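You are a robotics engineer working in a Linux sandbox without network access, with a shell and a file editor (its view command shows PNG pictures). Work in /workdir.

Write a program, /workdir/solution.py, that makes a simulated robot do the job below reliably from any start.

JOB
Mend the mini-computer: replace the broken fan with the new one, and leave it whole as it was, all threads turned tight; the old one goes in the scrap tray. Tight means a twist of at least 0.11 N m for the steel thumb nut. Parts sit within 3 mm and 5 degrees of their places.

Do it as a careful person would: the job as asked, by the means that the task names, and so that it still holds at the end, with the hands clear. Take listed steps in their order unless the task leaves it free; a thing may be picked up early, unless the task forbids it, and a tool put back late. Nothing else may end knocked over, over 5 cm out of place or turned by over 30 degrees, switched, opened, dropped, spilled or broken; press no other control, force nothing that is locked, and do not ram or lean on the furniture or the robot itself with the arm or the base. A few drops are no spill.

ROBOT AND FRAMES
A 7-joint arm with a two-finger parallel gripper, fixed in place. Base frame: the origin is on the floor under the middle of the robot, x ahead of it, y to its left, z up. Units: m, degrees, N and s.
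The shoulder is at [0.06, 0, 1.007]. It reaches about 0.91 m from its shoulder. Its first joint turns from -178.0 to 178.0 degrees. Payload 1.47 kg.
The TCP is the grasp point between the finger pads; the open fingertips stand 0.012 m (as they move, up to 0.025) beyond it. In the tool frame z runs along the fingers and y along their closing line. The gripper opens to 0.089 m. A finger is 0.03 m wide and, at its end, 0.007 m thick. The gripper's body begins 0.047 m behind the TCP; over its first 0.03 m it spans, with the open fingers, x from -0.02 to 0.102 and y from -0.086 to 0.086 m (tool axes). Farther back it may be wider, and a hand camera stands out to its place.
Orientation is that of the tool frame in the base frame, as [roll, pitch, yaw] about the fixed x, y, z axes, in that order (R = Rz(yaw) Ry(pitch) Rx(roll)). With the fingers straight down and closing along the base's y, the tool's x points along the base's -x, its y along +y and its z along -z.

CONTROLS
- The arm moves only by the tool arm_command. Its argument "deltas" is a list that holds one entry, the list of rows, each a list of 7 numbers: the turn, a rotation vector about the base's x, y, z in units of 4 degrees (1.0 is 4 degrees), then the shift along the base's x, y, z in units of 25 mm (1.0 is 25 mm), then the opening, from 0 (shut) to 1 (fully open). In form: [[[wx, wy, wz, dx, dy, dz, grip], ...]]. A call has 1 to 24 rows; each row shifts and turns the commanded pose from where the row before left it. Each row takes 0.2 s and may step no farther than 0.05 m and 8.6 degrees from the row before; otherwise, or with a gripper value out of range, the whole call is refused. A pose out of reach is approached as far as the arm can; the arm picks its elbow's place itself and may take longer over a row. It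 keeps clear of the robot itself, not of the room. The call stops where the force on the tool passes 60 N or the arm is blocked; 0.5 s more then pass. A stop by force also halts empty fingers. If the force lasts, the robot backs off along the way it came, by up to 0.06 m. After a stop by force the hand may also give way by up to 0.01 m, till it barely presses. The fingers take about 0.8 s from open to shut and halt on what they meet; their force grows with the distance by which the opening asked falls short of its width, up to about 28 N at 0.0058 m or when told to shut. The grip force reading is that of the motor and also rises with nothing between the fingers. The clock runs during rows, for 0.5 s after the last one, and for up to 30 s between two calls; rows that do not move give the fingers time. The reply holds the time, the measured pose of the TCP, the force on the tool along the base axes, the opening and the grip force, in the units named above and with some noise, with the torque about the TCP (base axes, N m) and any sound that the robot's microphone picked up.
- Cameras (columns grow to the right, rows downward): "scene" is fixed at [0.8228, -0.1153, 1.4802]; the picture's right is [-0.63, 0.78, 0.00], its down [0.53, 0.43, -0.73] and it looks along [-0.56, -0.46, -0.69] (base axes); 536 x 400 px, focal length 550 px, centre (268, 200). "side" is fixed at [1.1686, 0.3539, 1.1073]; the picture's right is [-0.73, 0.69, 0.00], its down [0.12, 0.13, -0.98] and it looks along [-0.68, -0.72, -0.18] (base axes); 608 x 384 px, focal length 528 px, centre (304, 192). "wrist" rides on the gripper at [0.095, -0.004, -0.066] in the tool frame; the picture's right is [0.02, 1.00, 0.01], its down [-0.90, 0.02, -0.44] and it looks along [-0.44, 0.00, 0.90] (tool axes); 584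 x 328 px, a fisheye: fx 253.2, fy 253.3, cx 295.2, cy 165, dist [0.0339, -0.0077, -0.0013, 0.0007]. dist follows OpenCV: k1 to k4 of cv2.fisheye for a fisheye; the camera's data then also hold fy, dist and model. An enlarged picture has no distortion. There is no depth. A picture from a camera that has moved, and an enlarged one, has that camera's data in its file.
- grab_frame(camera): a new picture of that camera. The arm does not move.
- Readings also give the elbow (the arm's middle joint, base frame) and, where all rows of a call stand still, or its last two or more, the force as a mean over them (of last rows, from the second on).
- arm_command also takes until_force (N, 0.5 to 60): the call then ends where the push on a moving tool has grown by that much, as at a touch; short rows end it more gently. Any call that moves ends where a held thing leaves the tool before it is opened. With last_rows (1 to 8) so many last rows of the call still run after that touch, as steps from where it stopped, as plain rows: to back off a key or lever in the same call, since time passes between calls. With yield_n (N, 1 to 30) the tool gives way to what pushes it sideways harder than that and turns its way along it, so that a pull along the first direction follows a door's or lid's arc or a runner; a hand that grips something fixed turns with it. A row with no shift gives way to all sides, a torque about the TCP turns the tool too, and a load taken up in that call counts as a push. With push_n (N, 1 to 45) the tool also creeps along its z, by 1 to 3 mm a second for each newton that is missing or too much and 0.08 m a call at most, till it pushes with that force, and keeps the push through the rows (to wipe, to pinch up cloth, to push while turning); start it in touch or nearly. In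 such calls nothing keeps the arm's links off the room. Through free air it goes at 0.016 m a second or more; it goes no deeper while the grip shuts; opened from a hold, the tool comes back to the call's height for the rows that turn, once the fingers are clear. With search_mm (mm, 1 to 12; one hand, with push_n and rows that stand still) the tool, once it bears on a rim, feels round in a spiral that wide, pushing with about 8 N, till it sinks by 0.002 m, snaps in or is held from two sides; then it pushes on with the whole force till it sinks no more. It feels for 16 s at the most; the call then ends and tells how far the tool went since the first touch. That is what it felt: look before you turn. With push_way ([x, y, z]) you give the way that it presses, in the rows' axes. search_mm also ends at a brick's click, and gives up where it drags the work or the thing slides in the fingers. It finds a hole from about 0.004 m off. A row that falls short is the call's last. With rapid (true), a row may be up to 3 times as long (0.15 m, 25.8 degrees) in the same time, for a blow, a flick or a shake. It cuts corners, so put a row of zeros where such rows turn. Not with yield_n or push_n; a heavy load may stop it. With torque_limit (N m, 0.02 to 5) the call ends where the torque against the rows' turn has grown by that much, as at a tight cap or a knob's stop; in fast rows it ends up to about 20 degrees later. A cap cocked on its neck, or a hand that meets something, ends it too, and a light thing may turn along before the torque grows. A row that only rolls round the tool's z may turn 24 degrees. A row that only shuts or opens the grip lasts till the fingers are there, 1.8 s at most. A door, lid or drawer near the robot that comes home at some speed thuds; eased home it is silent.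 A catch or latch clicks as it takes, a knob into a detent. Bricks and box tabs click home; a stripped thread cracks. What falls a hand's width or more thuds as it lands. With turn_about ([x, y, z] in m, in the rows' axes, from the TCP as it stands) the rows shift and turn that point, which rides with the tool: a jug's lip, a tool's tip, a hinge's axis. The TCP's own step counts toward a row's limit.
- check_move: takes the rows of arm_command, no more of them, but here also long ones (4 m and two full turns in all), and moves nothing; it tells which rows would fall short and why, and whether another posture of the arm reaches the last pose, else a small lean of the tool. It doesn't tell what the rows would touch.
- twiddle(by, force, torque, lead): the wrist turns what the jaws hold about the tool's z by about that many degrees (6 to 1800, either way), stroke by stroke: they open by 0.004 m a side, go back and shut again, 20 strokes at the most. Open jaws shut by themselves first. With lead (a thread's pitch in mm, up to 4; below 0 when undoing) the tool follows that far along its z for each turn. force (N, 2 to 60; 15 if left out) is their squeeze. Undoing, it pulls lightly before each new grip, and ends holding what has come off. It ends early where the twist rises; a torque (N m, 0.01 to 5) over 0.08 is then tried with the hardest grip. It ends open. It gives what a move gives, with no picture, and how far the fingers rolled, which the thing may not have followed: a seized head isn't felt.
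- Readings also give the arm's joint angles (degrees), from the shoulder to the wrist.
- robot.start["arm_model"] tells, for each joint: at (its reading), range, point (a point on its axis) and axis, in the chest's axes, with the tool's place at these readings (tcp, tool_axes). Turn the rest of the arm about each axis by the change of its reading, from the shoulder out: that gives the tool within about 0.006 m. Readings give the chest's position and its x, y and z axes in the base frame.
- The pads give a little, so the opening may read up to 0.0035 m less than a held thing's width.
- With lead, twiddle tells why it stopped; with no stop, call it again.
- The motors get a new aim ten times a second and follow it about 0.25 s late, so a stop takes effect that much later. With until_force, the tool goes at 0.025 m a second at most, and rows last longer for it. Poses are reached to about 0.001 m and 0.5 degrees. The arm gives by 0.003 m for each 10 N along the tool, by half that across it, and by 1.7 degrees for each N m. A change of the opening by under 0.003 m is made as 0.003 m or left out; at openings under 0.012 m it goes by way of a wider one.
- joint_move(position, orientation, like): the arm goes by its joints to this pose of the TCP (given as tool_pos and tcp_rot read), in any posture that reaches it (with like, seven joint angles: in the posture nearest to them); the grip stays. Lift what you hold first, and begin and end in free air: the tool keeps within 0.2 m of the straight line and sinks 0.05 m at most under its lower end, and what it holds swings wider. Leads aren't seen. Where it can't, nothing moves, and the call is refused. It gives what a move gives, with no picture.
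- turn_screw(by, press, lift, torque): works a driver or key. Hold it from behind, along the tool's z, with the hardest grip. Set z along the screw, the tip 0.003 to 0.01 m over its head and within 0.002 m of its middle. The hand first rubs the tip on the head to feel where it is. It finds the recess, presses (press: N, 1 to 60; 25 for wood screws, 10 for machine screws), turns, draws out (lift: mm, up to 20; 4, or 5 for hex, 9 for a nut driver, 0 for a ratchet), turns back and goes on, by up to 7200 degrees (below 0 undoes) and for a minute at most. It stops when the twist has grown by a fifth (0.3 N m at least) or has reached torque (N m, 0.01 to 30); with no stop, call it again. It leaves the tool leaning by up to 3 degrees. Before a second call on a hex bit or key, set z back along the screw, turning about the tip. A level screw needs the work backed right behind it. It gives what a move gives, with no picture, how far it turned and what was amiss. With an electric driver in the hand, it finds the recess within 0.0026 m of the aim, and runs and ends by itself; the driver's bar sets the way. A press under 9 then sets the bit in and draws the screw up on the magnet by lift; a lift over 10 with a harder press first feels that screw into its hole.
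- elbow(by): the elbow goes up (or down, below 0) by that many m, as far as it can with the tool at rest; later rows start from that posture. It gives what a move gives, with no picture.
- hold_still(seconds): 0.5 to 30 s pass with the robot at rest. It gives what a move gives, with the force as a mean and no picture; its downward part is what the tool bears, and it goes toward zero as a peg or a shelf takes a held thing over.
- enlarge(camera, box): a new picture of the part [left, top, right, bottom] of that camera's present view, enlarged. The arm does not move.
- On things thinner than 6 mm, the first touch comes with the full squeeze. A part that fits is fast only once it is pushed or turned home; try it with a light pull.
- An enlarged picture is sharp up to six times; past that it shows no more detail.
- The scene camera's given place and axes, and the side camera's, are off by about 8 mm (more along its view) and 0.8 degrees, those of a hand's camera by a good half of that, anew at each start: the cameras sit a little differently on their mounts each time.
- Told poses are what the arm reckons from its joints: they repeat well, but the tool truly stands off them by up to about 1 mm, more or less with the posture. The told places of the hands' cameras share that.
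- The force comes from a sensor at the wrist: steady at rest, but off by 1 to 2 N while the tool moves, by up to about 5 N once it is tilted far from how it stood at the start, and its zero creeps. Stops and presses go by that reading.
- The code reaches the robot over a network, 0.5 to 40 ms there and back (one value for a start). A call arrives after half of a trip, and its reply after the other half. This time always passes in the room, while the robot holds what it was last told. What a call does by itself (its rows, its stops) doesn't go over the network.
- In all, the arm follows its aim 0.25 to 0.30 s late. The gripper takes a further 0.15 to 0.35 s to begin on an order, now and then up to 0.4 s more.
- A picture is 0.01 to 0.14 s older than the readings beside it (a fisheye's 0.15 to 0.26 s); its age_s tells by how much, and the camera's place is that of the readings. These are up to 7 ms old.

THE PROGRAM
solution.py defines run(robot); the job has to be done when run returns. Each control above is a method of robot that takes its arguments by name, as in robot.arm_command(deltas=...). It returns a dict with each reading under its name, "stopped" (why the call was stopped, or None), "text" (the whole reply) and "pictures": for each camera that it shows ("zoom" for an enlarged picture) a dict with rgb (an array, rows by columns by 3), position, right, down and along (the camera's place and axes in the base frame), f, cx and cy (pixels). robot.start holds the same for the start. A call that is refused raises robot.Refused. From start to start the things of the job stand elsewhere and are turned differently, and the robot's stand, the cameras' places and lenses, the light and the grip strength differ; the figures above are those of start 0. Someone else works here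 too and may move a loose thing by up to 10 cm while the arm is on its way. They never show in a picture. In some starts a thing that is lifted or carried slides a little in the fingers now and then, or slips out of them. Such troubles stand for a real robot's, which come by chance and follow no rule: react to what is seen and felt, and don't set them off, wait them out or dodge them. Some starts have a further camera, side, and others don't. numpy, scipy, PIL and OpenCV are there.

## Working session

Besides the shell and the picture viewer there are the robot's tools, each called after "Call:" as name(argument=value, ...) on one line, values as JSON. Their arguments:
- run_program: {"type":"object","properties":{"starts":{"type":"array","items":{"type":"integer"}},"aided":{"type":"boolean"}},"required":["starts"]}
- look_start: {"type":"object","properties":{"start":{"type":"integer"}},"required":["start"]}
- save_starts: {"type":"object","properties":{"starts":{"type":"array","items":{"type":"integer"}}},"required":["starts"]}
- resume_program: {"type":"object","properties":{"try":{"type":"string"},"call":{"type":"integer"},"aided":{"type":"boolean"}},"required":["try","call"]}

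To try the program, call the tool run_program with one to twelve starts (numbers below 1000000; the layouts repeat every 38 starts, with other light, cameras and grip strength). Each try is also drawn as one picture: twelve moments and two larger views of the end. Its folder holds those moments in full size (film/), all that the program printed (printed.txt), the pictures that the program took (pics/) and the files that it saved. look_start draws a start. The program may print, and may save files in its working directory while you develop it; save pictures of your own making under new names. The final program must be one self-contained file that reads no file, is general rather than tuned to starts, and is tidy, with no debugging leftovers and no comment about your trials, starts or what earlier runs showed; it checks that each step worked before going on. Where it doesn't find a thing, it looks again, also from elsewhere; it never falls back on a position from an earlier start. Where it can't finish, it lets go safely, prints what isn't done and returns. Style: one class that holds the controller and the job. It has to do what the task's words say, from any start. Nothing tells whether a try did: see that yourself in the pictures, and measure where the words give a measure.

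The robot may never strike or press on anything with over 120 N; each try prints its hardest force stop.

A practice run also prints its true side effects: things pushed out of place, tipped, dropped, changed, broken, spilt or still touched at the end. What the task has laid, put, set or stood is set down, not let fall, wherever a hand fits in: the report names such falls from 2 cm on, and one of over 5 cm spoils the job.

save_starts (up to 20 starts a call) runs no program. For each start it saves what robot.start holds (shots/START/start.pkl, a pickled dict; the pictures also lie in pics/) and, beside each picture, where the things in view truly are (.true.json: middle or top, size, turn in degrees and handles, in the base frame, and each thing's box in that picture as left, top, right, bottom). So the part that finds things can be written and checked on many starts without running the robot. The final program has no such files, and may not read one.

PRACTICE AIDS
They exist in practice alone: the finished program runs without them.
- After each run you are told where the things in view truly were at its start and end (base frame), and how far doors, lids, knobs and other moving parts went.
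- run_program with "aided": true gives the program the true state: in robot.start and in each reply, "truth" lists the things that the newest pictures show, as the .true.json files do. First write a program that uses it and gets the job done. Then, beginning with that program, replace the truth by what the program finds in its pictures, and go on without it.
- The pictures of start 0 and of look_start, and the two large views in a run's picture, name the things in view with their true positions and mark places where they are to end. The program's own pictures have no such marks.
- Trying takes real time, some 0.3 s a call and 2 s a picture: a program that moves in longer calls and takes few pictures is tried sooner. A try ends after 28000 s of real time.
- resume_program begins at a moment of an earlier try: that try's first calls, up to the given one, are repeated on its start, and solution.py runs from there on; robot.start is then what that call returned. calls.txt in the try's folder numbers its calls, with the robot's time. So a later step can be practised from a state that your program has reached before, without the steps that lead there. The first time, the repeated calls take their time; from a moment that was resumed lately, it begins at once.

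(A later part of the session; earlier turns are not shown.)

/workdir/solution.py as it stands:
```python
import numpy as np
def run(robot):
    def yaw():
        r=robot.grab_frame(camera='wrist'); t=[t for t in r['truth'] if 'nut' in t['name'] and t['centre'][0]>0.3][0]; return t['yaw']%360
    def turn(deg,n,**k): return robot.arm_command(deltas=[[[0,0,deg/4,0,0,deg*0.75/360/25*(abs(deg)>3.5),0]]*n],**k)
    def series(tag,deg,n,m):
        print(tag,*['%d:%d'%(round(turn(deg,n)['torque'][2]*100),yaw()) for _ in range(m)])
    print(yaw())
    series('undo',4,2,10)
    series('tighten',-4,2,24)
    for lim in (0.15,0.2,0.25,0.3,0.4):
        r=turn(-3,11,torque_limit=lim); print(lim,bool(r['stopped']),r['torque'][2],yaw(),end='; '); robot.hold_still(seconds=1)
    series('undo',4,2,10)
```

```bash
cd /workdir && sed -n 420,815p src/job.py
```

```text
                           bearing + np.arange(-90, 90, 3), np.geomspace(0.74, 1.36, 17))[0]
            match = fit_cover([first], match.T, match.scale)
            if match.quality < SURE:
                continue
            seen = match.T[:3, 3]
            way = aside * np.sign(aside @ (seen - first.T[:3, 3]))
            self.move(shifted(T, 0.1 * way), hold=2)
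            second = self.look(seen + box_corners(0.17, 0.17, [0]))
            outline = make_cover(match.scale, 1, False)
            other = fit_cover([second], search(second, outline, match.T, 0.04, [0])[0].T, match.scale)
            if other.quality >= SURE:
                base = (second.T - first.T)[:3, 3]
                depth = base @ base / (base @ (base - other.T[:3, 3] + seen))
                place = first.T[:3, 3] + depth * (seen - first.T[:3, 3])
                yaw = self.bearing(place) + wrap(yaw_of(match.T) - self.bearing(place), 180)
                return pose(place, yaw), match.scale * depth
        raise InterruptedError("the computer is not to be seen")

    def feel_height(self, point, yaw):
        """The height of the surface near a point, by a touch with the shut fingers."""
        self.set_opening(0.0)
        T = hand_pose(point + UP * (tip_length(0) + 0.022), yaw)
        self.move(at_height(T, self.aim[2, 3]))
        self.move(T, step=0.02)
        if not self.lower(T[2, 3] - 0.045):
            raise InterruptedError("the fingers feel nothing where a surface was seen")
        height = self.tool[2, 3] - tip_length(0)
        self.rise(0.09)
        self.set_opening(FULL_OPENING)
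        return height

    def correct_mount(self, change):
        self.correction, self.mount = self.correction @ change, self.mount @ change

    def calibrate(self, T, scale):
        """Learns how the camera truly sits on the hand, from looks at the cover and a touch."""
        centre, views = T[:3, 3], []
        bearing = self.bearing(centre)
        for roll, aside, height in ((0, 0.06, 0.13), (0, -0.06, 0.13), (-105, 0, 0.09),
                                    (0, 0, 0.09), (105, 0, 0.09)):
            point = centre + aside * heading(bearing + 90) + UP * height
            self.move(self.within_reach(hand_pose(point, bearing + roll)), hold=2)
            views.append(self.look(around(make_cover(scale, 1), T, 0.012)))
        result = fit_cover(views, T, scale, MOUNT)
        if result.quality < SURE:
            raise InterruptedError("the looks at the cover don't agree")
        self.correct_mount(result.mount)
        spots = apply(result.T, np.array([[0, 0.052, 0], [0, -0.052, 0]]) * result.scale)
        spot = min(spots, key=lambda point: np.linalg.norm(point - self.shoulder)) + UP * PLATE / 1000
        higher = self.feel_height(spot, yaw_of(T)) - spot[2]
        self.correct_mount(inverse(self.mount) @ pose((0, 0, -higher)) @ self.mount)
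        return shifted(result.T, UP * (higher + PLATE / 1000)), result.scale

    def map_mat(self):
        """Maps the bare mat, and takes whatever else stands on it to rise steeply from it."""
        self.plan[..., 2] = self.table
        mat = np.zeros(self.plan.shape[:2], bool)
        for view in self.overviews:
            colour, pixels = mat_colour(view.rgb), project(view, self.plan)
            if colour is not None:
                mat |= mat_mask(colours_at(view, pixels, 1.0), colour) & in_picture(view, pixels)
        self.mat = largest(ndimage.binary_opening(mat, iterations=2) | (self.heights(0.016) > 0))
        outline = cv2.convexHull(cv2.findNonZero(self.mat.astype(np.uint8)))
        inside = cv2.fillConvexPoly(np.zeros(mat.shape, np.uint8), outline, 1)
        depth = ndimage.distance_transform_edt(~self.mat) * MAP_CELL
        self.unknown = np.clip(2 * depth - 0.01, 0, 0.26) * inside

    def find_tray(self):
        """The tray is the big red thing on the mat; its size is measured from right above it."""
        grid, red = self.plan + UP * 0.023, np.zeros(self.mat.shape, bool)
        for view in self.overviews:
            tint = chroma(colours_at(view, project(view, grid), 1.0))[..., 0]
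            red |= (tint < -0.45) & shows(view, grid)
        patch = largest(ndimage.binary_opening(red & (self.unknown > 0), iterations=3))
        for spot, view in self.sweep(self.plan[patch].mean(axis=0) if patch.any() else None):
            match = search(view, make_tray(1), pose(spot), 0.15, np.arange(0, 90, 3),
                           np.geomspace(0.75, 1.3, 19))[0]
            result = fit([view], make_tray(match.scale), match.T, RESTING * [1, 1, 0, 0, 0, 1],
                         scale=0.05)
            floor = colours_at(view, project(view, plan_grid(result.T[:3, 3], 3, 0.01)), 1.0)
            if result.quality >= SURE and np.median(chroma(floor)[..., 0]) < -0.3:
                self.tray = make_tray(match.scale * result.scale)
                self.tray.T, self.tray.levels = result.T, [0]
                self.things.append(self.tray)
                return
        raise InterruptedError("the scrap tray is not to be seen")

    def make_computer(self, top, s):
        """The models of the computer's parts, from the pose of the cover's top face."""
        h = (top[2, 3] - self.table) / (RIM + PLATE) * 1000
        self.mm = np.array([s, s, h]) / 1000
        self.case, self.cover, self.clamp = make_case(s, h), make_cover(s, h), make_clamp(s, h)
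        self.old_fan = make_fan("broken fan", s, h, BRIGHT)
        self.new_fan = make_fan("new fan", s, h, BLUE)
        self.nuts, self.stud = [make_nut(s, h), make_nut(s, h)], make_stud(s, h)
        self.things = [self.case, self.cover, self.clamp, self.old_fan, self.new_fan, *self.nuts]
        self.case.T = at_height(top, self.table)
        self.cover.home = pose(self.mm * (0, 0, RIM))
        for nut, stud in zip(self.nuts, STUDS):
            nut.home = pose(self.mm * (*stud, RIM + PLATE))
        for thing in (self.cover, *self.nuts):
            thing.T = self.case.T @ thing.home
        for thing in self.things:
            thing.levels = [0]

    def survey(self):
        top, scale = self.calibrate(*self.find_computer())
        self.table = top[2, 3] - (RIM + PLATE) / 1000
        centre = at_height(top, self.table)[:3, 3]
        self.plan, self.overviews = plan_grid(centre, MAP_COUNT, MAP_CELL), []
        self.make_computer(top, scale)
        for turn, apart in ((115, 0.16), (-90, 0.12), (-135, 0.28)):
            self.travel(self.bird_pose(centre + apart * heading(self.bearing(centre) + turn), 0.42))
            self.overviews.append(self.look())
        self.map_mat()
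        spot = self.parking_place(self.nuts[0])
        self.travel(hand_pose(spot[:3, 3] + UP * 0.14, yaw_of(spot)))
        self.table = self.feel_height(spot[:3, 3], yaw_of(spot))
        self.make_computer(top, scale)
        self.map_mat()
        self.find_tray()
        self.find(self.new_fan)
        self.map_mat()

    # ------------------------------------------------------------ the nuts

    def plan_strokes(self, nut, place):
        """The lean and the half width of the widest strokes that the arm can make at a place."""
        bearing = self.bearing(place)
        for lean, swing in [(0, 108)] + [(lean, 48) for lean in range(3, 30, 3)]:
            ends = [pose(place, bearing + k * swing) @ self.grip_pose(nut, lean) for k in (1, -1)]
            if max(map(self.stretch, ends)) < 0.005:
                break
        return lean, swing

    def wind(self, nut, degrees, lead=0.0, pace=18.0, **options):
        """Turns the hand about the nut's axis; above zero is the way that undoes."""
        if self.aim[2, 2] > -0.999:
            pace = min(pace, 5.0)
        count, axis = int(abs(degrees) / pace) + 1, nut.T[:3, 3]
        poses = [pose(axis + UP * lead * angle, angle) @ pose(-axis) @ self.aim
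                 for angle in np.arange(1, count + 1) * degrees / count]
        start = self.roll(self.aim)
        stopped = self.follow(poses, rapid=pace > 8, **options)
        nut.T = shifted(nut.T, UP * lead * (self.roll(self.aim) - start))
        return stopped

    def begin_stroke(self, nut, way):
        """Swings the open fingers round the nut to where a stroke that way begins."""
        lean, swing = self.plan_strokes(nut, nut.T[:3, 3])
        yaw = self.bearing(nut.T[:3, 3]) - way * swing
        T = pose(nut.T[:3, 3], yaw) @ self.grip_pose(nut, lean)
        self.set_opening(nut.width + 0.009)
        self.wind(nut, self.roll(T) - self.roll(self.aim))
        self.settle(T)

    def centre_on(self, nut, way):
        """Finds the nut's axis from both ends of a stroke, so that the camera's errors cancel."""
        lean, swing = self.plan_strokes(nut, nut.T[:3, 3])
        yaw = self.bearing(nut.T[:3, 3]) + way * min(swing, 72)
        self.reach_round(nut, pose(nut.T[:3, 3], yaw) @ self.grip_pose(nut, lean))
        views = [self.look(around(nut, nut.T, 0.008))]
        self.begin_stroke(nut, way)
        views.append(self.look(around(nut, nut.T, 0.008)))
        result = fit(views, nut, nut.T, UNKNOWN * [1, 1, 1, 0, 0, 0], (0.002, 0.001, 0.001))
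        if result.quality >= SURE / 2:
            nut.T = result.T

    def holds_fast(self, unloaded):
        """Tries what the fingers grip with a light pull."""
        rest = self.aim
        for _ in range(4):
            self.rise(0.001, hold=3)
            if self.force[2] < unloaded - 1.8:
                self.move(rest)
                return True
        return False

    def locate_closed_case(self):
        on_case = inverse(self.case.T) @ self.cover.T
        before = self.case.T
        self.locate(self.cover)
        self.case.T = self.cover.T @ inverse(on_case)
        for nut in self.nuts:
            if self.on_stud(nut, before):
                nut.T = self.case.T @ inverse(before) @ nut.T

    def on_stud(self, nut, case):
        off = inverse(case @ nut.home) @ nut.T
        return self.held is not nut and np.hypot(*off[:2, 3]) < 0.008 and abs(off[2, 3]) < 0.008

    def remove_nut(self, nut):
        if self.on_stud(nut, self.case.T):
            self.locate_closed_case()
            self.locate(nut)
            self.centre_on(nut, 1)
            swing = self.plan_strokes(nut, nut.T[:3, 3])[1]
            for _ in range(3600 // (2 * swing)):
                self.begin_stroke(nut, 1)
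                unloaded = self.force[2]
                self.close_on(nut)
                self.wind(nut, 2 * swing, LEAD)
                if not self.holds_fast(unloaded):
                    break
            else:
                raise InterruptedError("the nut doesn't come off")
            nut.T = shifted(nut.T, UP * 0.004)
            self.take_up(nut)
        self.put_aside(nut)

    def start_nut(self, nut):
        """Sets a nut on its stud and turns it till the thread has caught."""
        if self.held is not nut:
            self.locate_closed_case()
            self.locate(nut)
        place = (self.case.T @ nut.home)[:3, 3]
        swing = self.plan_strokes(nut, place)[1]
        seat = pose(place, self.bearing(place) + swing)
        if self.held is not nut:
            self.pick(nut, seat)
        for shift in TRIAL_SHIFTS:
            view = self.carry(seat)
            self.check_hold(view)
            stud = fit([view], self.stud, search(view, self.stud, seat, 0.002, [0])[0].T,
                       RESTING * [1, 1, 0, 0, 0, 0], (0.0005, 0.0004))
            goal = (stud.T if stud.quality >= SURE else seat) @ pose((*shift, 0))
            unloaded = self.force[2]
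            gap = self.lower_onto(goal, self.stud.top + 0.003)
            nut.T = shifted(goal, UP * gap)
            self.rise(-0.0008)
            self.wind(nut, -2 * swing, LEAD, pace=8)
            if self.holds_fast(unloaded):
                self.held = None
                return
        raise InterruptedError("the nut's thread doesn't catch")

    def tighten(self, nut):
        """Runs a nut down, then turns on slowly till the pads slip or the twist is ample."""
        swing = self.plan_strokes(nut, nut.T[:3, 3])[1]
        for _ in range(3600 // (2 * swing)):
            self.begin_stroke(nut, -1)
            self.close_on(nut)
            if self.wind(nut, -2 * swing, LEAD, torque_limit=0.08):
                self.begin_stroke(nut, -1)
                unloaded, twists = self.now["torque"][2], []
                self.close_on(nut)
                for _ in range(16):
                    self.wind(nut, -6, pace=3)
                    twists.append(self.now["torque"][2] - unloaded)
                    if np.mean(twists[-4:]) > 2 * TIGHT:
                        break
                if np.mean(twists[-8:]) >= TIGHT:
                    self.take_up(nut)
                    self.release()
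                    return
        raise InterruptedError("the nut doesn't come tight")

    def fasten(self, nut):
        self.start_nut(nut)
        self.tighten(nut)

    # ------------------------------------------------------------ inside the case

    def learn_seat(self, thing, height):
        """Finds a part in the open case and notes where it belongs."""
        self.locate(self.case)
        view = self.look(around(self.case, self.case.T, 0.005))
        guess = search(view, thing, self.case.T @ pose(self.mm * (0, 0, height)), 0.06, [0])[0]
        result = fit([view], thing, guess.T, RESTING)
        if result.quality < SURE or not measure(view, self.case):
            raise InterruptedError(f"the {thing.name} is not to be seen in the case")
        thing.T, thing.home = result.T, pose((inverse(self.case.T) @ result.T)[:3, 3])
        if thing is self.clamp:
            self.case.hollow += [thing.home @ post for post in thing.posts]
        else:
            self.new_fan.home = thing.home

    def scrap(self, thing):
        if self.held is not thing:
            self.locate(self.tray)
            self.locate(thing)
        place = self.tray.T[:3, 3] + UP * 0.004
        goals = [pose(place, yaw_of(self.tray.T) + turn) for turn in range(0, 360, 90)]
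        hull, heights = hand_hull(thing.width + 0.009), self.heights(0.004, self.tray)
        grip = self.grip_pose(thing, 0)
        goal = min(goals, key=lambda T: abs(self.roll(T)) + 10 * max(0, abs(self.roll(T)) - 130)
                   + 1e5 * max(0, self.sunk(T @ grip, hull, heights) + 0.002)
                   + 1e4 * max(0, self.sunk(T @ grip, hull, self.unknown)))
        if self.held is not thing:
            self.pick(thing, goal)
        self.travel(goal @ inverse(self.in_hand))
        view = self.look(around(self.tray, self.tray.T, 0.01))
        self.check_hold(view)
        in_tray = inverse(self.tray.T) @ goal
        if not measure(view, self.tray):
            self.put_aside(thing)
            raise InterruptedError("the scrap tray is no longer where it was")
        if self.lower_onto(self.tray.T @ in_tray, 0.028) > 0.006:
            raise InterruptedError(f"the {thing.name} doesn't reach the tray's floor")
        self.release()

    def press_home(self):
        """Presses the held part down, a little harder each time, till it snaps in."""
        rest, unloaded = self.aim, self.force
        for _ in range(14):
            push = self.force - unloaded
            if push[2] > 44:
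                break
            self.move(shifted(self.aim, (*(push[:2] * 0.00012), -0.0015)), step=0.0008, hold=3)
            if self.now.get("heard"):
                break
        self.move(at_height(rest, self.tool[2, 3]), step=0.003, hold=2)

    def install(self, thing):
        if self.held is not thing:
            self.locate(self.case)
            self.locate(thing)
            self.pick(thing, self.case.T @ thing.home)
        play = 0.003 if thing is self.clamp else 0.0015
        for _ in range(4):
            self.travel(self.case.T @ thing.home @ inverse(self.in_hand))
            view = self.look(np.vstack([around(self.case, self.case.T, 0.005)[4:],
                                        around(thing, self.tool @ self.in_hand, 0.008)]))
            self.check_hold(view)
            if thing is not self.cover and not measure(view, self.case):
                break
            gap = self.lower_onto(self.case.T @ thing.home, 0.012)
            if play < gap < 0.009:
                gap -= self.feel_in()
            if gap <= play:
                if thing is self.clamp:
                    self.press_home()
                self.release()
                return self.check_seat(thing)
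        self.put_aside(thing)
        raise InterruptedError(f"the {thing.name} doesn't go in")

    def check_seat(self, thing):
        view = self.look_at(self.case)
        if (thing is self.cover or measure(view, self.case)) and measure(view, thing):
            off = inverse(self.case.T @ thing.home) @ thing.T
            if np.linalg.norm(off[:3, 3]) < 0.0025 and tilt_of(off) < 2.5:
                return
        raise InterruptedError(f"the {thing.name} doesn't sit in its place")

    # ------------------------------------------------------------ the job

    def recover(self):
        """Gets the hand into free air after a step was disturbed."""
        self.now = self.robot.hold_still(seconds=1.0)
        if self.held and abs(self.now["grip_width"] - self.held.width) > 0.004:
            self.held.T, self.held = at_height(self.tool @ self.in_hand, self.table), None
        if not self.held:
            self.set_opening(max(self.opening, self.now["grip_width"] + 0.009))
        self.rise(0.02, step=0.005)

    def attempt(self, step, *arguments):
        for _ in range(TRIES):
            try:
                step(*arguments)
                return True
            except (InterruptedError, self.robot.Refused) as trouble:
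                print(f"Trying again: {trouble}")
                self.recover()
        return False

    def let_go(self):
        """Sets down whatever is still held, and takes the hand clear."""
        if self.held and not self.attempt(self.put_aside, self.held) and self.held:
            self.lower(self.table, step=0.002)
            self.release()
        self.set_opening(max(self.opening, self.now["grip_width"] + 0.009))
        self.rise(0.08, step=0.01)

    def steps(self):
        yield "finding the things", self.survey
        for nut in self.nuts:
            yield "taking off the nuts", self.remove_nut, nut
        yield "taking off the cover", self.put_aside, self.cover
        yield "finding the clamp", self.learn_seat, self.clamp, FAN_SEAT + FAN_HEIGHT
        yield "taking out the clamp", self.put_aside, self.clamp
        yield "finding the broken fan", self.learn_seat, self.old_fan, FAN_SEAT
        yield "scrapping the broken fan", self.scrap, self.old_fan
        for part in (self.new_fan, self.clamp, self.cover):
            yield f"fitting the {part.name}", self.install, part
        for nut in self.nuts:
            yield "tightening the nuts", self.fasten, nut

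    def work(self):
        undone = next((name for name, *step in self.steps() if not self.attempt(*step)), None)
        self.attempt(self.let_go)
        print(f"Not done: {undone}, and all that comes after it." if undone else "Done.")


def run(robot):
    FanJob(robot).work()
```

```bash
cd /workdir && cat dev/hook.py dev/build.sh dev/ed.py dev/lg.sh dev/data.py dev/pv.py
```

```text
# ======== DEV HOOK ========
import pickle, traceback, time, sys
np.set_printoptions(precision=2,suppress=True,linewidth=250)
_L=open('log.txt','w'); _D=dict(depth=0,job=None,n=0,truth={},fits=[],views=[])
def _vec(T): return np.r_[T[:3,3]*1000,Rotation.from_matrix(T[:3,:3]).as_rotvec(degrees=True)]
def _p(T): return '(%.1f %.1f %.1f y%.1f t%.1f)'%(*T[:3,3]*1000,yaw_of(T),min(tilt_of(T),180-tilt_of(T)))
def _log(*a):
    j=_D['job']; print('%6.1f'%(j.now['t'] if j else 0),' '*_D['depth'],*a,file=_L,flush=True)
def _s(a):
    if hasattr(a,'name'): return a.name
    if hasattr(a,'rgb'): return 'view%s'%getattr(a,'n','')
    if isinstance(a,np.ndarray) and a.shape==(4,4): return _p(a)
    if isinstance(a,float): return '%.4f'%a
    if isinstance(a,(list,tuple)): return '['+' '.join(map(_s,a))+']'
    return str(a)
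def _wrap(name,after=None,before=True):
    f=getattr(FanJob,name,None)
    if f is None: return
    def g(self,*a,**k):
        _D['job']=self
        if before: _log(name,*map(_s,a),k or '')
        _D['depth']+=1
        try: r=f(self,*a,**k)
        except Exception as e:
            if not getattr(e,'seen',0): _log('!!!',name,repr(e)); e.seen=1
            raise
        finally: _D['depth']-=1
        if after: _log('=',name,*([] if before else map(_s,a)),'->',_s(r),after(self,*a))
        return r
    g.__name__=name; setattr(FanJob,name,g)
_st=lambda j,*a:'tool %s F%s Tq%s w%.1f ff%.0f'%(_p(j.tool),j.force,j.now['torque'],j.now['grip_width']*1000,j.now['finger_force'])
for _n in 'survey find locate pick put_aside remove_nut start_nut tighten learn_seat scrap install check_seat recover find_tray centre_on release stand_up let_go'.split(): _wrap(_n)
for _n in 'find_computer calibrate feel_height parking_place'.split(): _wrap(_n,lambda j,*a:'corr %s'%_vec(j.correction),False)
for _n in 'lower_onto wind holds_fast close_on press_home feel_in'.split(): _wrap(_n,_st,False)
_wrap('settle',lambda j,T,*a:'err %s F%s'%(np.r_[(j.tool-T)[:3,3]*1000,rotation_between(T,j.tool)],j.force),False)
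_wrap('check_hold',lambda j,*a:'in_hand %s'%_vec(np.diag([1.,-1,-1,1])@j.in_hand),False)
_wrap('take_up',lambda j,*a:'in_hand %s'%_vec(np.diag([1.,-1,-1,1])@j.in_hand),False)
_wrap('make_computer',lambda j,*a:'mm %s table %.4f'%((j.mm*1e5),j.table),False)
_look=FanJob.look
def _look2(self,*a):
    v=_look(self,*a); v.n=_D['call']; _D['views'].append(dict(n=v.n,T=v.T,tool=v.tool,w=self.now['grip_width'],truth=_D.get('last'))); return v
FanJob.look=_look2
_NAMES={'cover':'vented cover','case':'mini computer','clamp':'blue fan clamp','nut':'steel thumb nut'}
_fit=fit
def fit(views,thing,T,doubt,*a,**k):
    r=_fit(views,thing,T,doubt,*a,**k); tr=''
    c=[t for t in _D.get('last') or [] if t['name']==_NAMES.get(thing.name,thing.name) and 'centre' in t]
    if c:
        t=min(c,key=lambda t:np.linalg.norm(np.array(t['centre'])-r.T[:3,3]))
        tr='TRUE d%s dyaw %.1f tilt %s'%(((np.r_[t['centre'][:2],t['foot_top_z'][0]]-r.T[:3,3])*1000).round(1),wrap(t['yaw']-yaw_of(r.T),thing.period or 360),t.get('tilt'))
    _log('fit',thing.name,[getattr(v,'n',0) for v in views],'q%.2f seen%.2f'%(r.quality,r.seen),_p(r.T),'d',_vec(inverse(T)@r.T),tr)
    _D['fits'].append(dict(name=thing.name,views=[(v.n,v.T,list(v.blocks)) for v in views],T0=T,T=r.T,q=r.quality,doubt=doubt,mm=getattr(_D['job'],'mm',None),by=sys._getframe(1).f_code.co_name))
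    return r
_search=search
def search(view,thing,T,*a,**k):
    t=time.process_time(); r=_search(view,thing,T,*a,**k); t=time.process_time()-t
    if t>0.3 or r[0].score<0.6 or thing.name=='stud': _log('search',thing.name,view.n,['%.2f %s'%(g.score,_p(g.T)) for g in r],'from',_p(T),'%.1fs'%t)
    return r
class _R:
    def __init__(s,r): s.r=r; s.start=r.start; s.Refused=r.Refused; _D['call']=0
    def __getattr__(s,n):
        def f(**k):
            rep=getattr(s.r,n)(**k); _D['call']+=1
            if rep.get('pictures'): _D['last']=rep.get('truth')
            if rep.get('heard') or (rep.get('stopped') and 'changed by as much' not in rep['stopped']): _log('##',_D['call'],n,rep.get('heard'),rep.get('stopped'),rep.get('tool_pos'),rep.get('contact_force'),rep.get('grip_width'))
            if _D.get('verbose') and 'tool_pos' in rep: _log('   .',_D['call'],rep['tool_pos'],rep.get('mean force',rep['contact_force']),rep['torque'],rep['grip_width'])
            return rep
        return f
_press=FanJob.press_home
def _press2(self,*a):
    _D['verbose']=1
    try: return _press(self,*a)
    finally: _D['verbose']=0
FanJob.press_home=_press2
_print=print
def print(*a,**k):
    if 'file' in k: return _print(*a,**k)
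    _log('PRINT',*a); _print(*a)
def run(robot):
    j=FanJob(_R(robot)); _D['job']=j
    try: j.work()
    except Exception: _log(traceback.format_exc()); _print(traceback.format_exc()[-600:])
    pickle.dump(dict(fits=_D['fits'],views=_D['views'],mat=getattr(j,'mat',None),unknown=getattr(j,'unknown',None),plan0=None if j.plan is None else j.plan[0,0]),open('dev.pkl','wb'))
    _print('t',j.now['t'],'calls',_D['call'])
cd /workdir; cat src/geom.py src/scene0.py src/edges.py src/things.py src/job.py > solution.py
[ "$1" = final ] || cat dev/hook.py >> solution.py
python -c "import ast;ast.parse(open('solution.py').read())"; wc -l solution.py
import re
def sub(path,old,new):
    s=open(path).read(); assert s.count(old)==1,(s.count(old),old); open(path,'w').write(s.replace(old,new))
def method(name,new,path='/workdir/src/job.py'):
    "replace a whole method (or delete it)"
    s=open(path).read(); m=re.search(r'^    def %s\(.*?(?=^    def |^    # ---|^    @|^\ndef |\Z)'%name,s,re.S|re.M); assert m,name
    open(path,'w').write(s[:m.start()]+(new.strip('\n')+'\n\n' if new else '')+s[m.end():])
def func(name,new,path):
    s=open(path).read(); m=re.search(r'^def %s\(.*?(?=^def |^# ---|^class |\Z)'%name,s,re.S|re.M); assert m,name
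    end=s[m.end():]; open(path,'w').write(s[:m.start()]+(new.strip('\n')+('\n\n\n' if end else '\n') if new else '')+end)
J='/workdir/src/job.py'; TH='/workdir/src/things.py'; ED='/workdir/src/edges.py'; GE='/workdir/src/geom.py'; HK='/workdir/dev/hook.py'
# lg.sh run start from to [exclude-regex]
awk -v a=$3 -v b=$4 '$1>=a && $1<=b' /workdir/runs/$1_start$2/log.txt | grep -v -E "${5:-settle|= wind|holds_fast|close_on nut|locate |release}" | sed -E 's/ +/ /g; s/\[ /[/g; s/ \]/]/g; s/\) d \[[^]]*\]/)/; s/ corr .*//; s/ t0\.0//g; s/-> None //; s/ dyaw/ dy/; s/ tilt 0//; s/seen/s/; s/ ff28//' | cut -c1-170
import glob, json, pickle, os, sys, time
def load_src(*names):
    for n in names: exec(compile(open(f'/workdir/src/{n}.py').read(),n,'exec'),globals())
load_src('geom','scene0','edges','things')
def picture(f):
    d=json.load(open(f[:-4]+'.json')); d['rgb']=cv2.imread(f)[:,:,::-1]; return d
def survey(s,run='012'):
    d=f'/workdir/runs/{run}_start{s}'; meta=pickle.load(open(d+'/meta.pkl','rb'))
    fs=[f for f in sorted(glob.glob(d+'/pics/*.png')) if '/000_' not in f]
    out=[]
    for m,f in zip(meta,fs):
        v=make_view(picture(f),blocks=[m['tool']@b for b in hand_blocks(m['w'])]); v.tool=m['tool']; v.tag=m['tag']; v.truth=m['truth']; v.meta=m; v.file=f; out.append(v)
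    return out
def truth(vs,name):
    for v in vs:
        r=[t for t in v.truth if t['name']==name]
        if len(r)==(2 if 'nut' in name else 1): return r if 'nut' in name else r[0]
def rect(v,T,hx,hy,res):
    xs=np.arange(-hx,hx,res)+res/2; ys=np.arange(hy,-hy,-res)-res/2
    X,Y=np.meshgrid(xs,ys); px=project(v,apply(T,np.dstack([X,Y,0*X]))).astype(np.float32)
    return cv2.remap(v.rgb,px[...,0],px[...,1],cv2.INTER_CUBIC)
def ticks(im,hx,hy,res,step=0.01):
    im=np.ascontiguousarray(im[:,:,::-1])
    for k in range(-20,21):
        c=int(round((k*step+hx)/res)); r=int(round((hy-k*step)/res))
        cv2.line(im,(c,0),(c,12),(0,255,255)); cv2.putText(im,str(round(k*step*1000)),(c-8,24),0,0.4,(0,255,255))
        cv2.line(im,(0,r),(12,r),(0,255,255)); cv2.putText(im,str(round(k*step*1000)),(14,r+4),0,0.4,(0,255,255))
        for j in range(-20,21): cv2.circle(im,(c,int(round((hy-j*step)/res))),1,(0,255,255),-1)
    return im
STARTS=[0,1,2,3,9,15,17,20,29,31,32,34]
def old(run,n):
    f=glob.glob(f'/workdir/runs/{run}_start0/pic{n:02d}*.pkl')[0]; d=pickle.load(open(f,'rb'))
    T=pose(d['p']); T[:3,:3]=d['R']; v=make_view(d['pic']); v.tool=T; v.truth=d['truth']; v.file=f; return v

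def draw(v,thing,T,k=1,crop=None,im=None):
    if im is None: im=cv2.resize(np.ascontiguousarray(v.rgb[:,:,::-1]),None,fx=k,fy=k,interpolation=cv2.INTER_CUBIC)
    sh=in_sight(v,thing,T,v.T)
    if len(sh):
        px=project(v,apply(T,sh[:,:3]))
        m=find_edges(v,sh,T,v.T,0.0006); miss=np.sum((project(v,apply(T,m.points))-m.pixels)*m.across,1); good={tuple(p) for p in m.points[np.abs(miss)<m.close]}
        for p,q in zip(px,sh): cv2.circle(im,tuple(np.rint(((p+0.5)*k-0.5)*8).astype(int)),10,(0,255,255) if tuple(q[:3]) in good else (0,0,255),-1,cv2.LINE_AA,3)
        if crop:
            c=(px.min(0)+px.max(0))/2*k; r=(px.max(0)-px.min(0)).max()*k*crop/2
            im=cv2.getRectSubPix(im,(int(2*r),int(2*r)),tuple(map(float,c)))
    return im
def sheet(ims,cols,w,out='/workdir/v/a.png',labels=None):
    ims=[cv2.resize(i,(w,int(w*i.shape[0]/i.shape[1])),interpolation=cv2.INTER_AREA) for i in ims]; h=max(i.shape[0] for i in ims)
    ims=[np.pad(i,((0,h-i.shape[0]),(0,0),(0,0))) for i in ims]
    for i,l in zip(ims,labels or []): cv2.putText(i,l,(3,14),0,0.5,(255,0,255),1)
    while len(ims)%cols: ims.append(ims[0]*0)
    cv2.imwrite(out,np.vstack([np.hstack(ims[i:i+cols]) for i in range(0,len(ims),cols)]))
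np.set_printoptions(precision=2,suppress=True,linewidth=200)
def vec(T): return np.r_[T[:3,3]*1000,Rotation.from_matrix(T[:3,:3]).as_rotvec(degrees=True)]
def resid(v,thing,T,reach=0.0008):
    "rows of shape + residual in mm (at the point's depth) along the picture's normal"
    sh=in_sight(v,thing,T,v.T); m=find_edges(v,sh,T,v.T,reach); P=apply(T,m.points)
    r=-np.sum((project(v,P)-m.pixels)*m.across,1)*((P-v.T[:3,3])@v.T[:3,2])/v.f[0]*1000
    idx={tuple(p):i for i,p in enumerate(sh[:,:3])}
    return sh[[idx[tuple(p)] for p in m.points]],r
def run_data(run,s):
    d=f'/workdir/runs/{run}_start{s}'; D=pickle.load(open(d+'/dev.pkl','rb')); info={v['n']:v for v in D['views']}
    files={int(os.path.basename(f).split('_')[0]):f for f in glob.glob(d+'/pics/*.png') if 'scene' not in f and 'side' not in f}
    order=dict(zip(sorted(info),sorted(k for k in files if k>0)))
    def view(n,T=None,blocks=None):
        v=make_view(picture(files[order[n]])); v.told=v.T; v.T=info[n]['T'] if T is None else T; v.tool=info[n]['tool']; v.n=n; v.truth=info[n]['truth']; v.file=files[order[n]]
        v.blocks=[v.tool@b for b in hand_blocks(info[n]['w'])] if blocks is None else blocks; return v
    D['view']=view; return D
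def model(name,mm):
    s,h=mm[0]*1000,mm[2]*1000
    return {'cover':lambda:make_cover(s,h),'case':lambda:make_case(s,h),'clamp':lambda:make_clamp(s,h),'nut':lambda:make_nut(s,h),'stud':lambda:make_stud(s,h),'new fan':lambda:make_fan('new fan',s,h,BLUE),'broken fan':lambda:make_fan('broken fan',s,h,BRIGHT)}[name]()
# pv.py cols width run:start:view[:crop] ...   draws the best fits of that view
exec(open('/workdir/dev/data.py').read())
ims=[]
for a in sys.argv[3:]:
    run,s,n,*c=a.split(':'); D=run_data(run,s); v=D['view'](int(n)); im=np.ascontiguousarray(v.rgb[:,:,::-1])
    fs=[f for f in D['fits'] if f['views'][0][0]==int(n)]
    for name in (dict.fromkeys(f['name'] for f in fs) if c else []):
        f=max((f for f in fs if f['name']==name),key=lambda f:f['q'])
        th=make_tray(1) if name=='scrap tray' else model(name,f['mm']); im=draw(D['view'](*f['views'][0]),th,f['T'],im=im)
    ims.append(im)
sheet(ims,int(sys.argv[1]),int(sys.argv[2]),labels=sys.argv[3:])
```

```bash
cd /workdir && sh dev/build.sh && python dev/pv.py 3 520 019:8:196:d 019:37:751:d 019:5:807:d 019:5:859:d 019:13:569 019:13:573
```

```text
1431 solution.py
```

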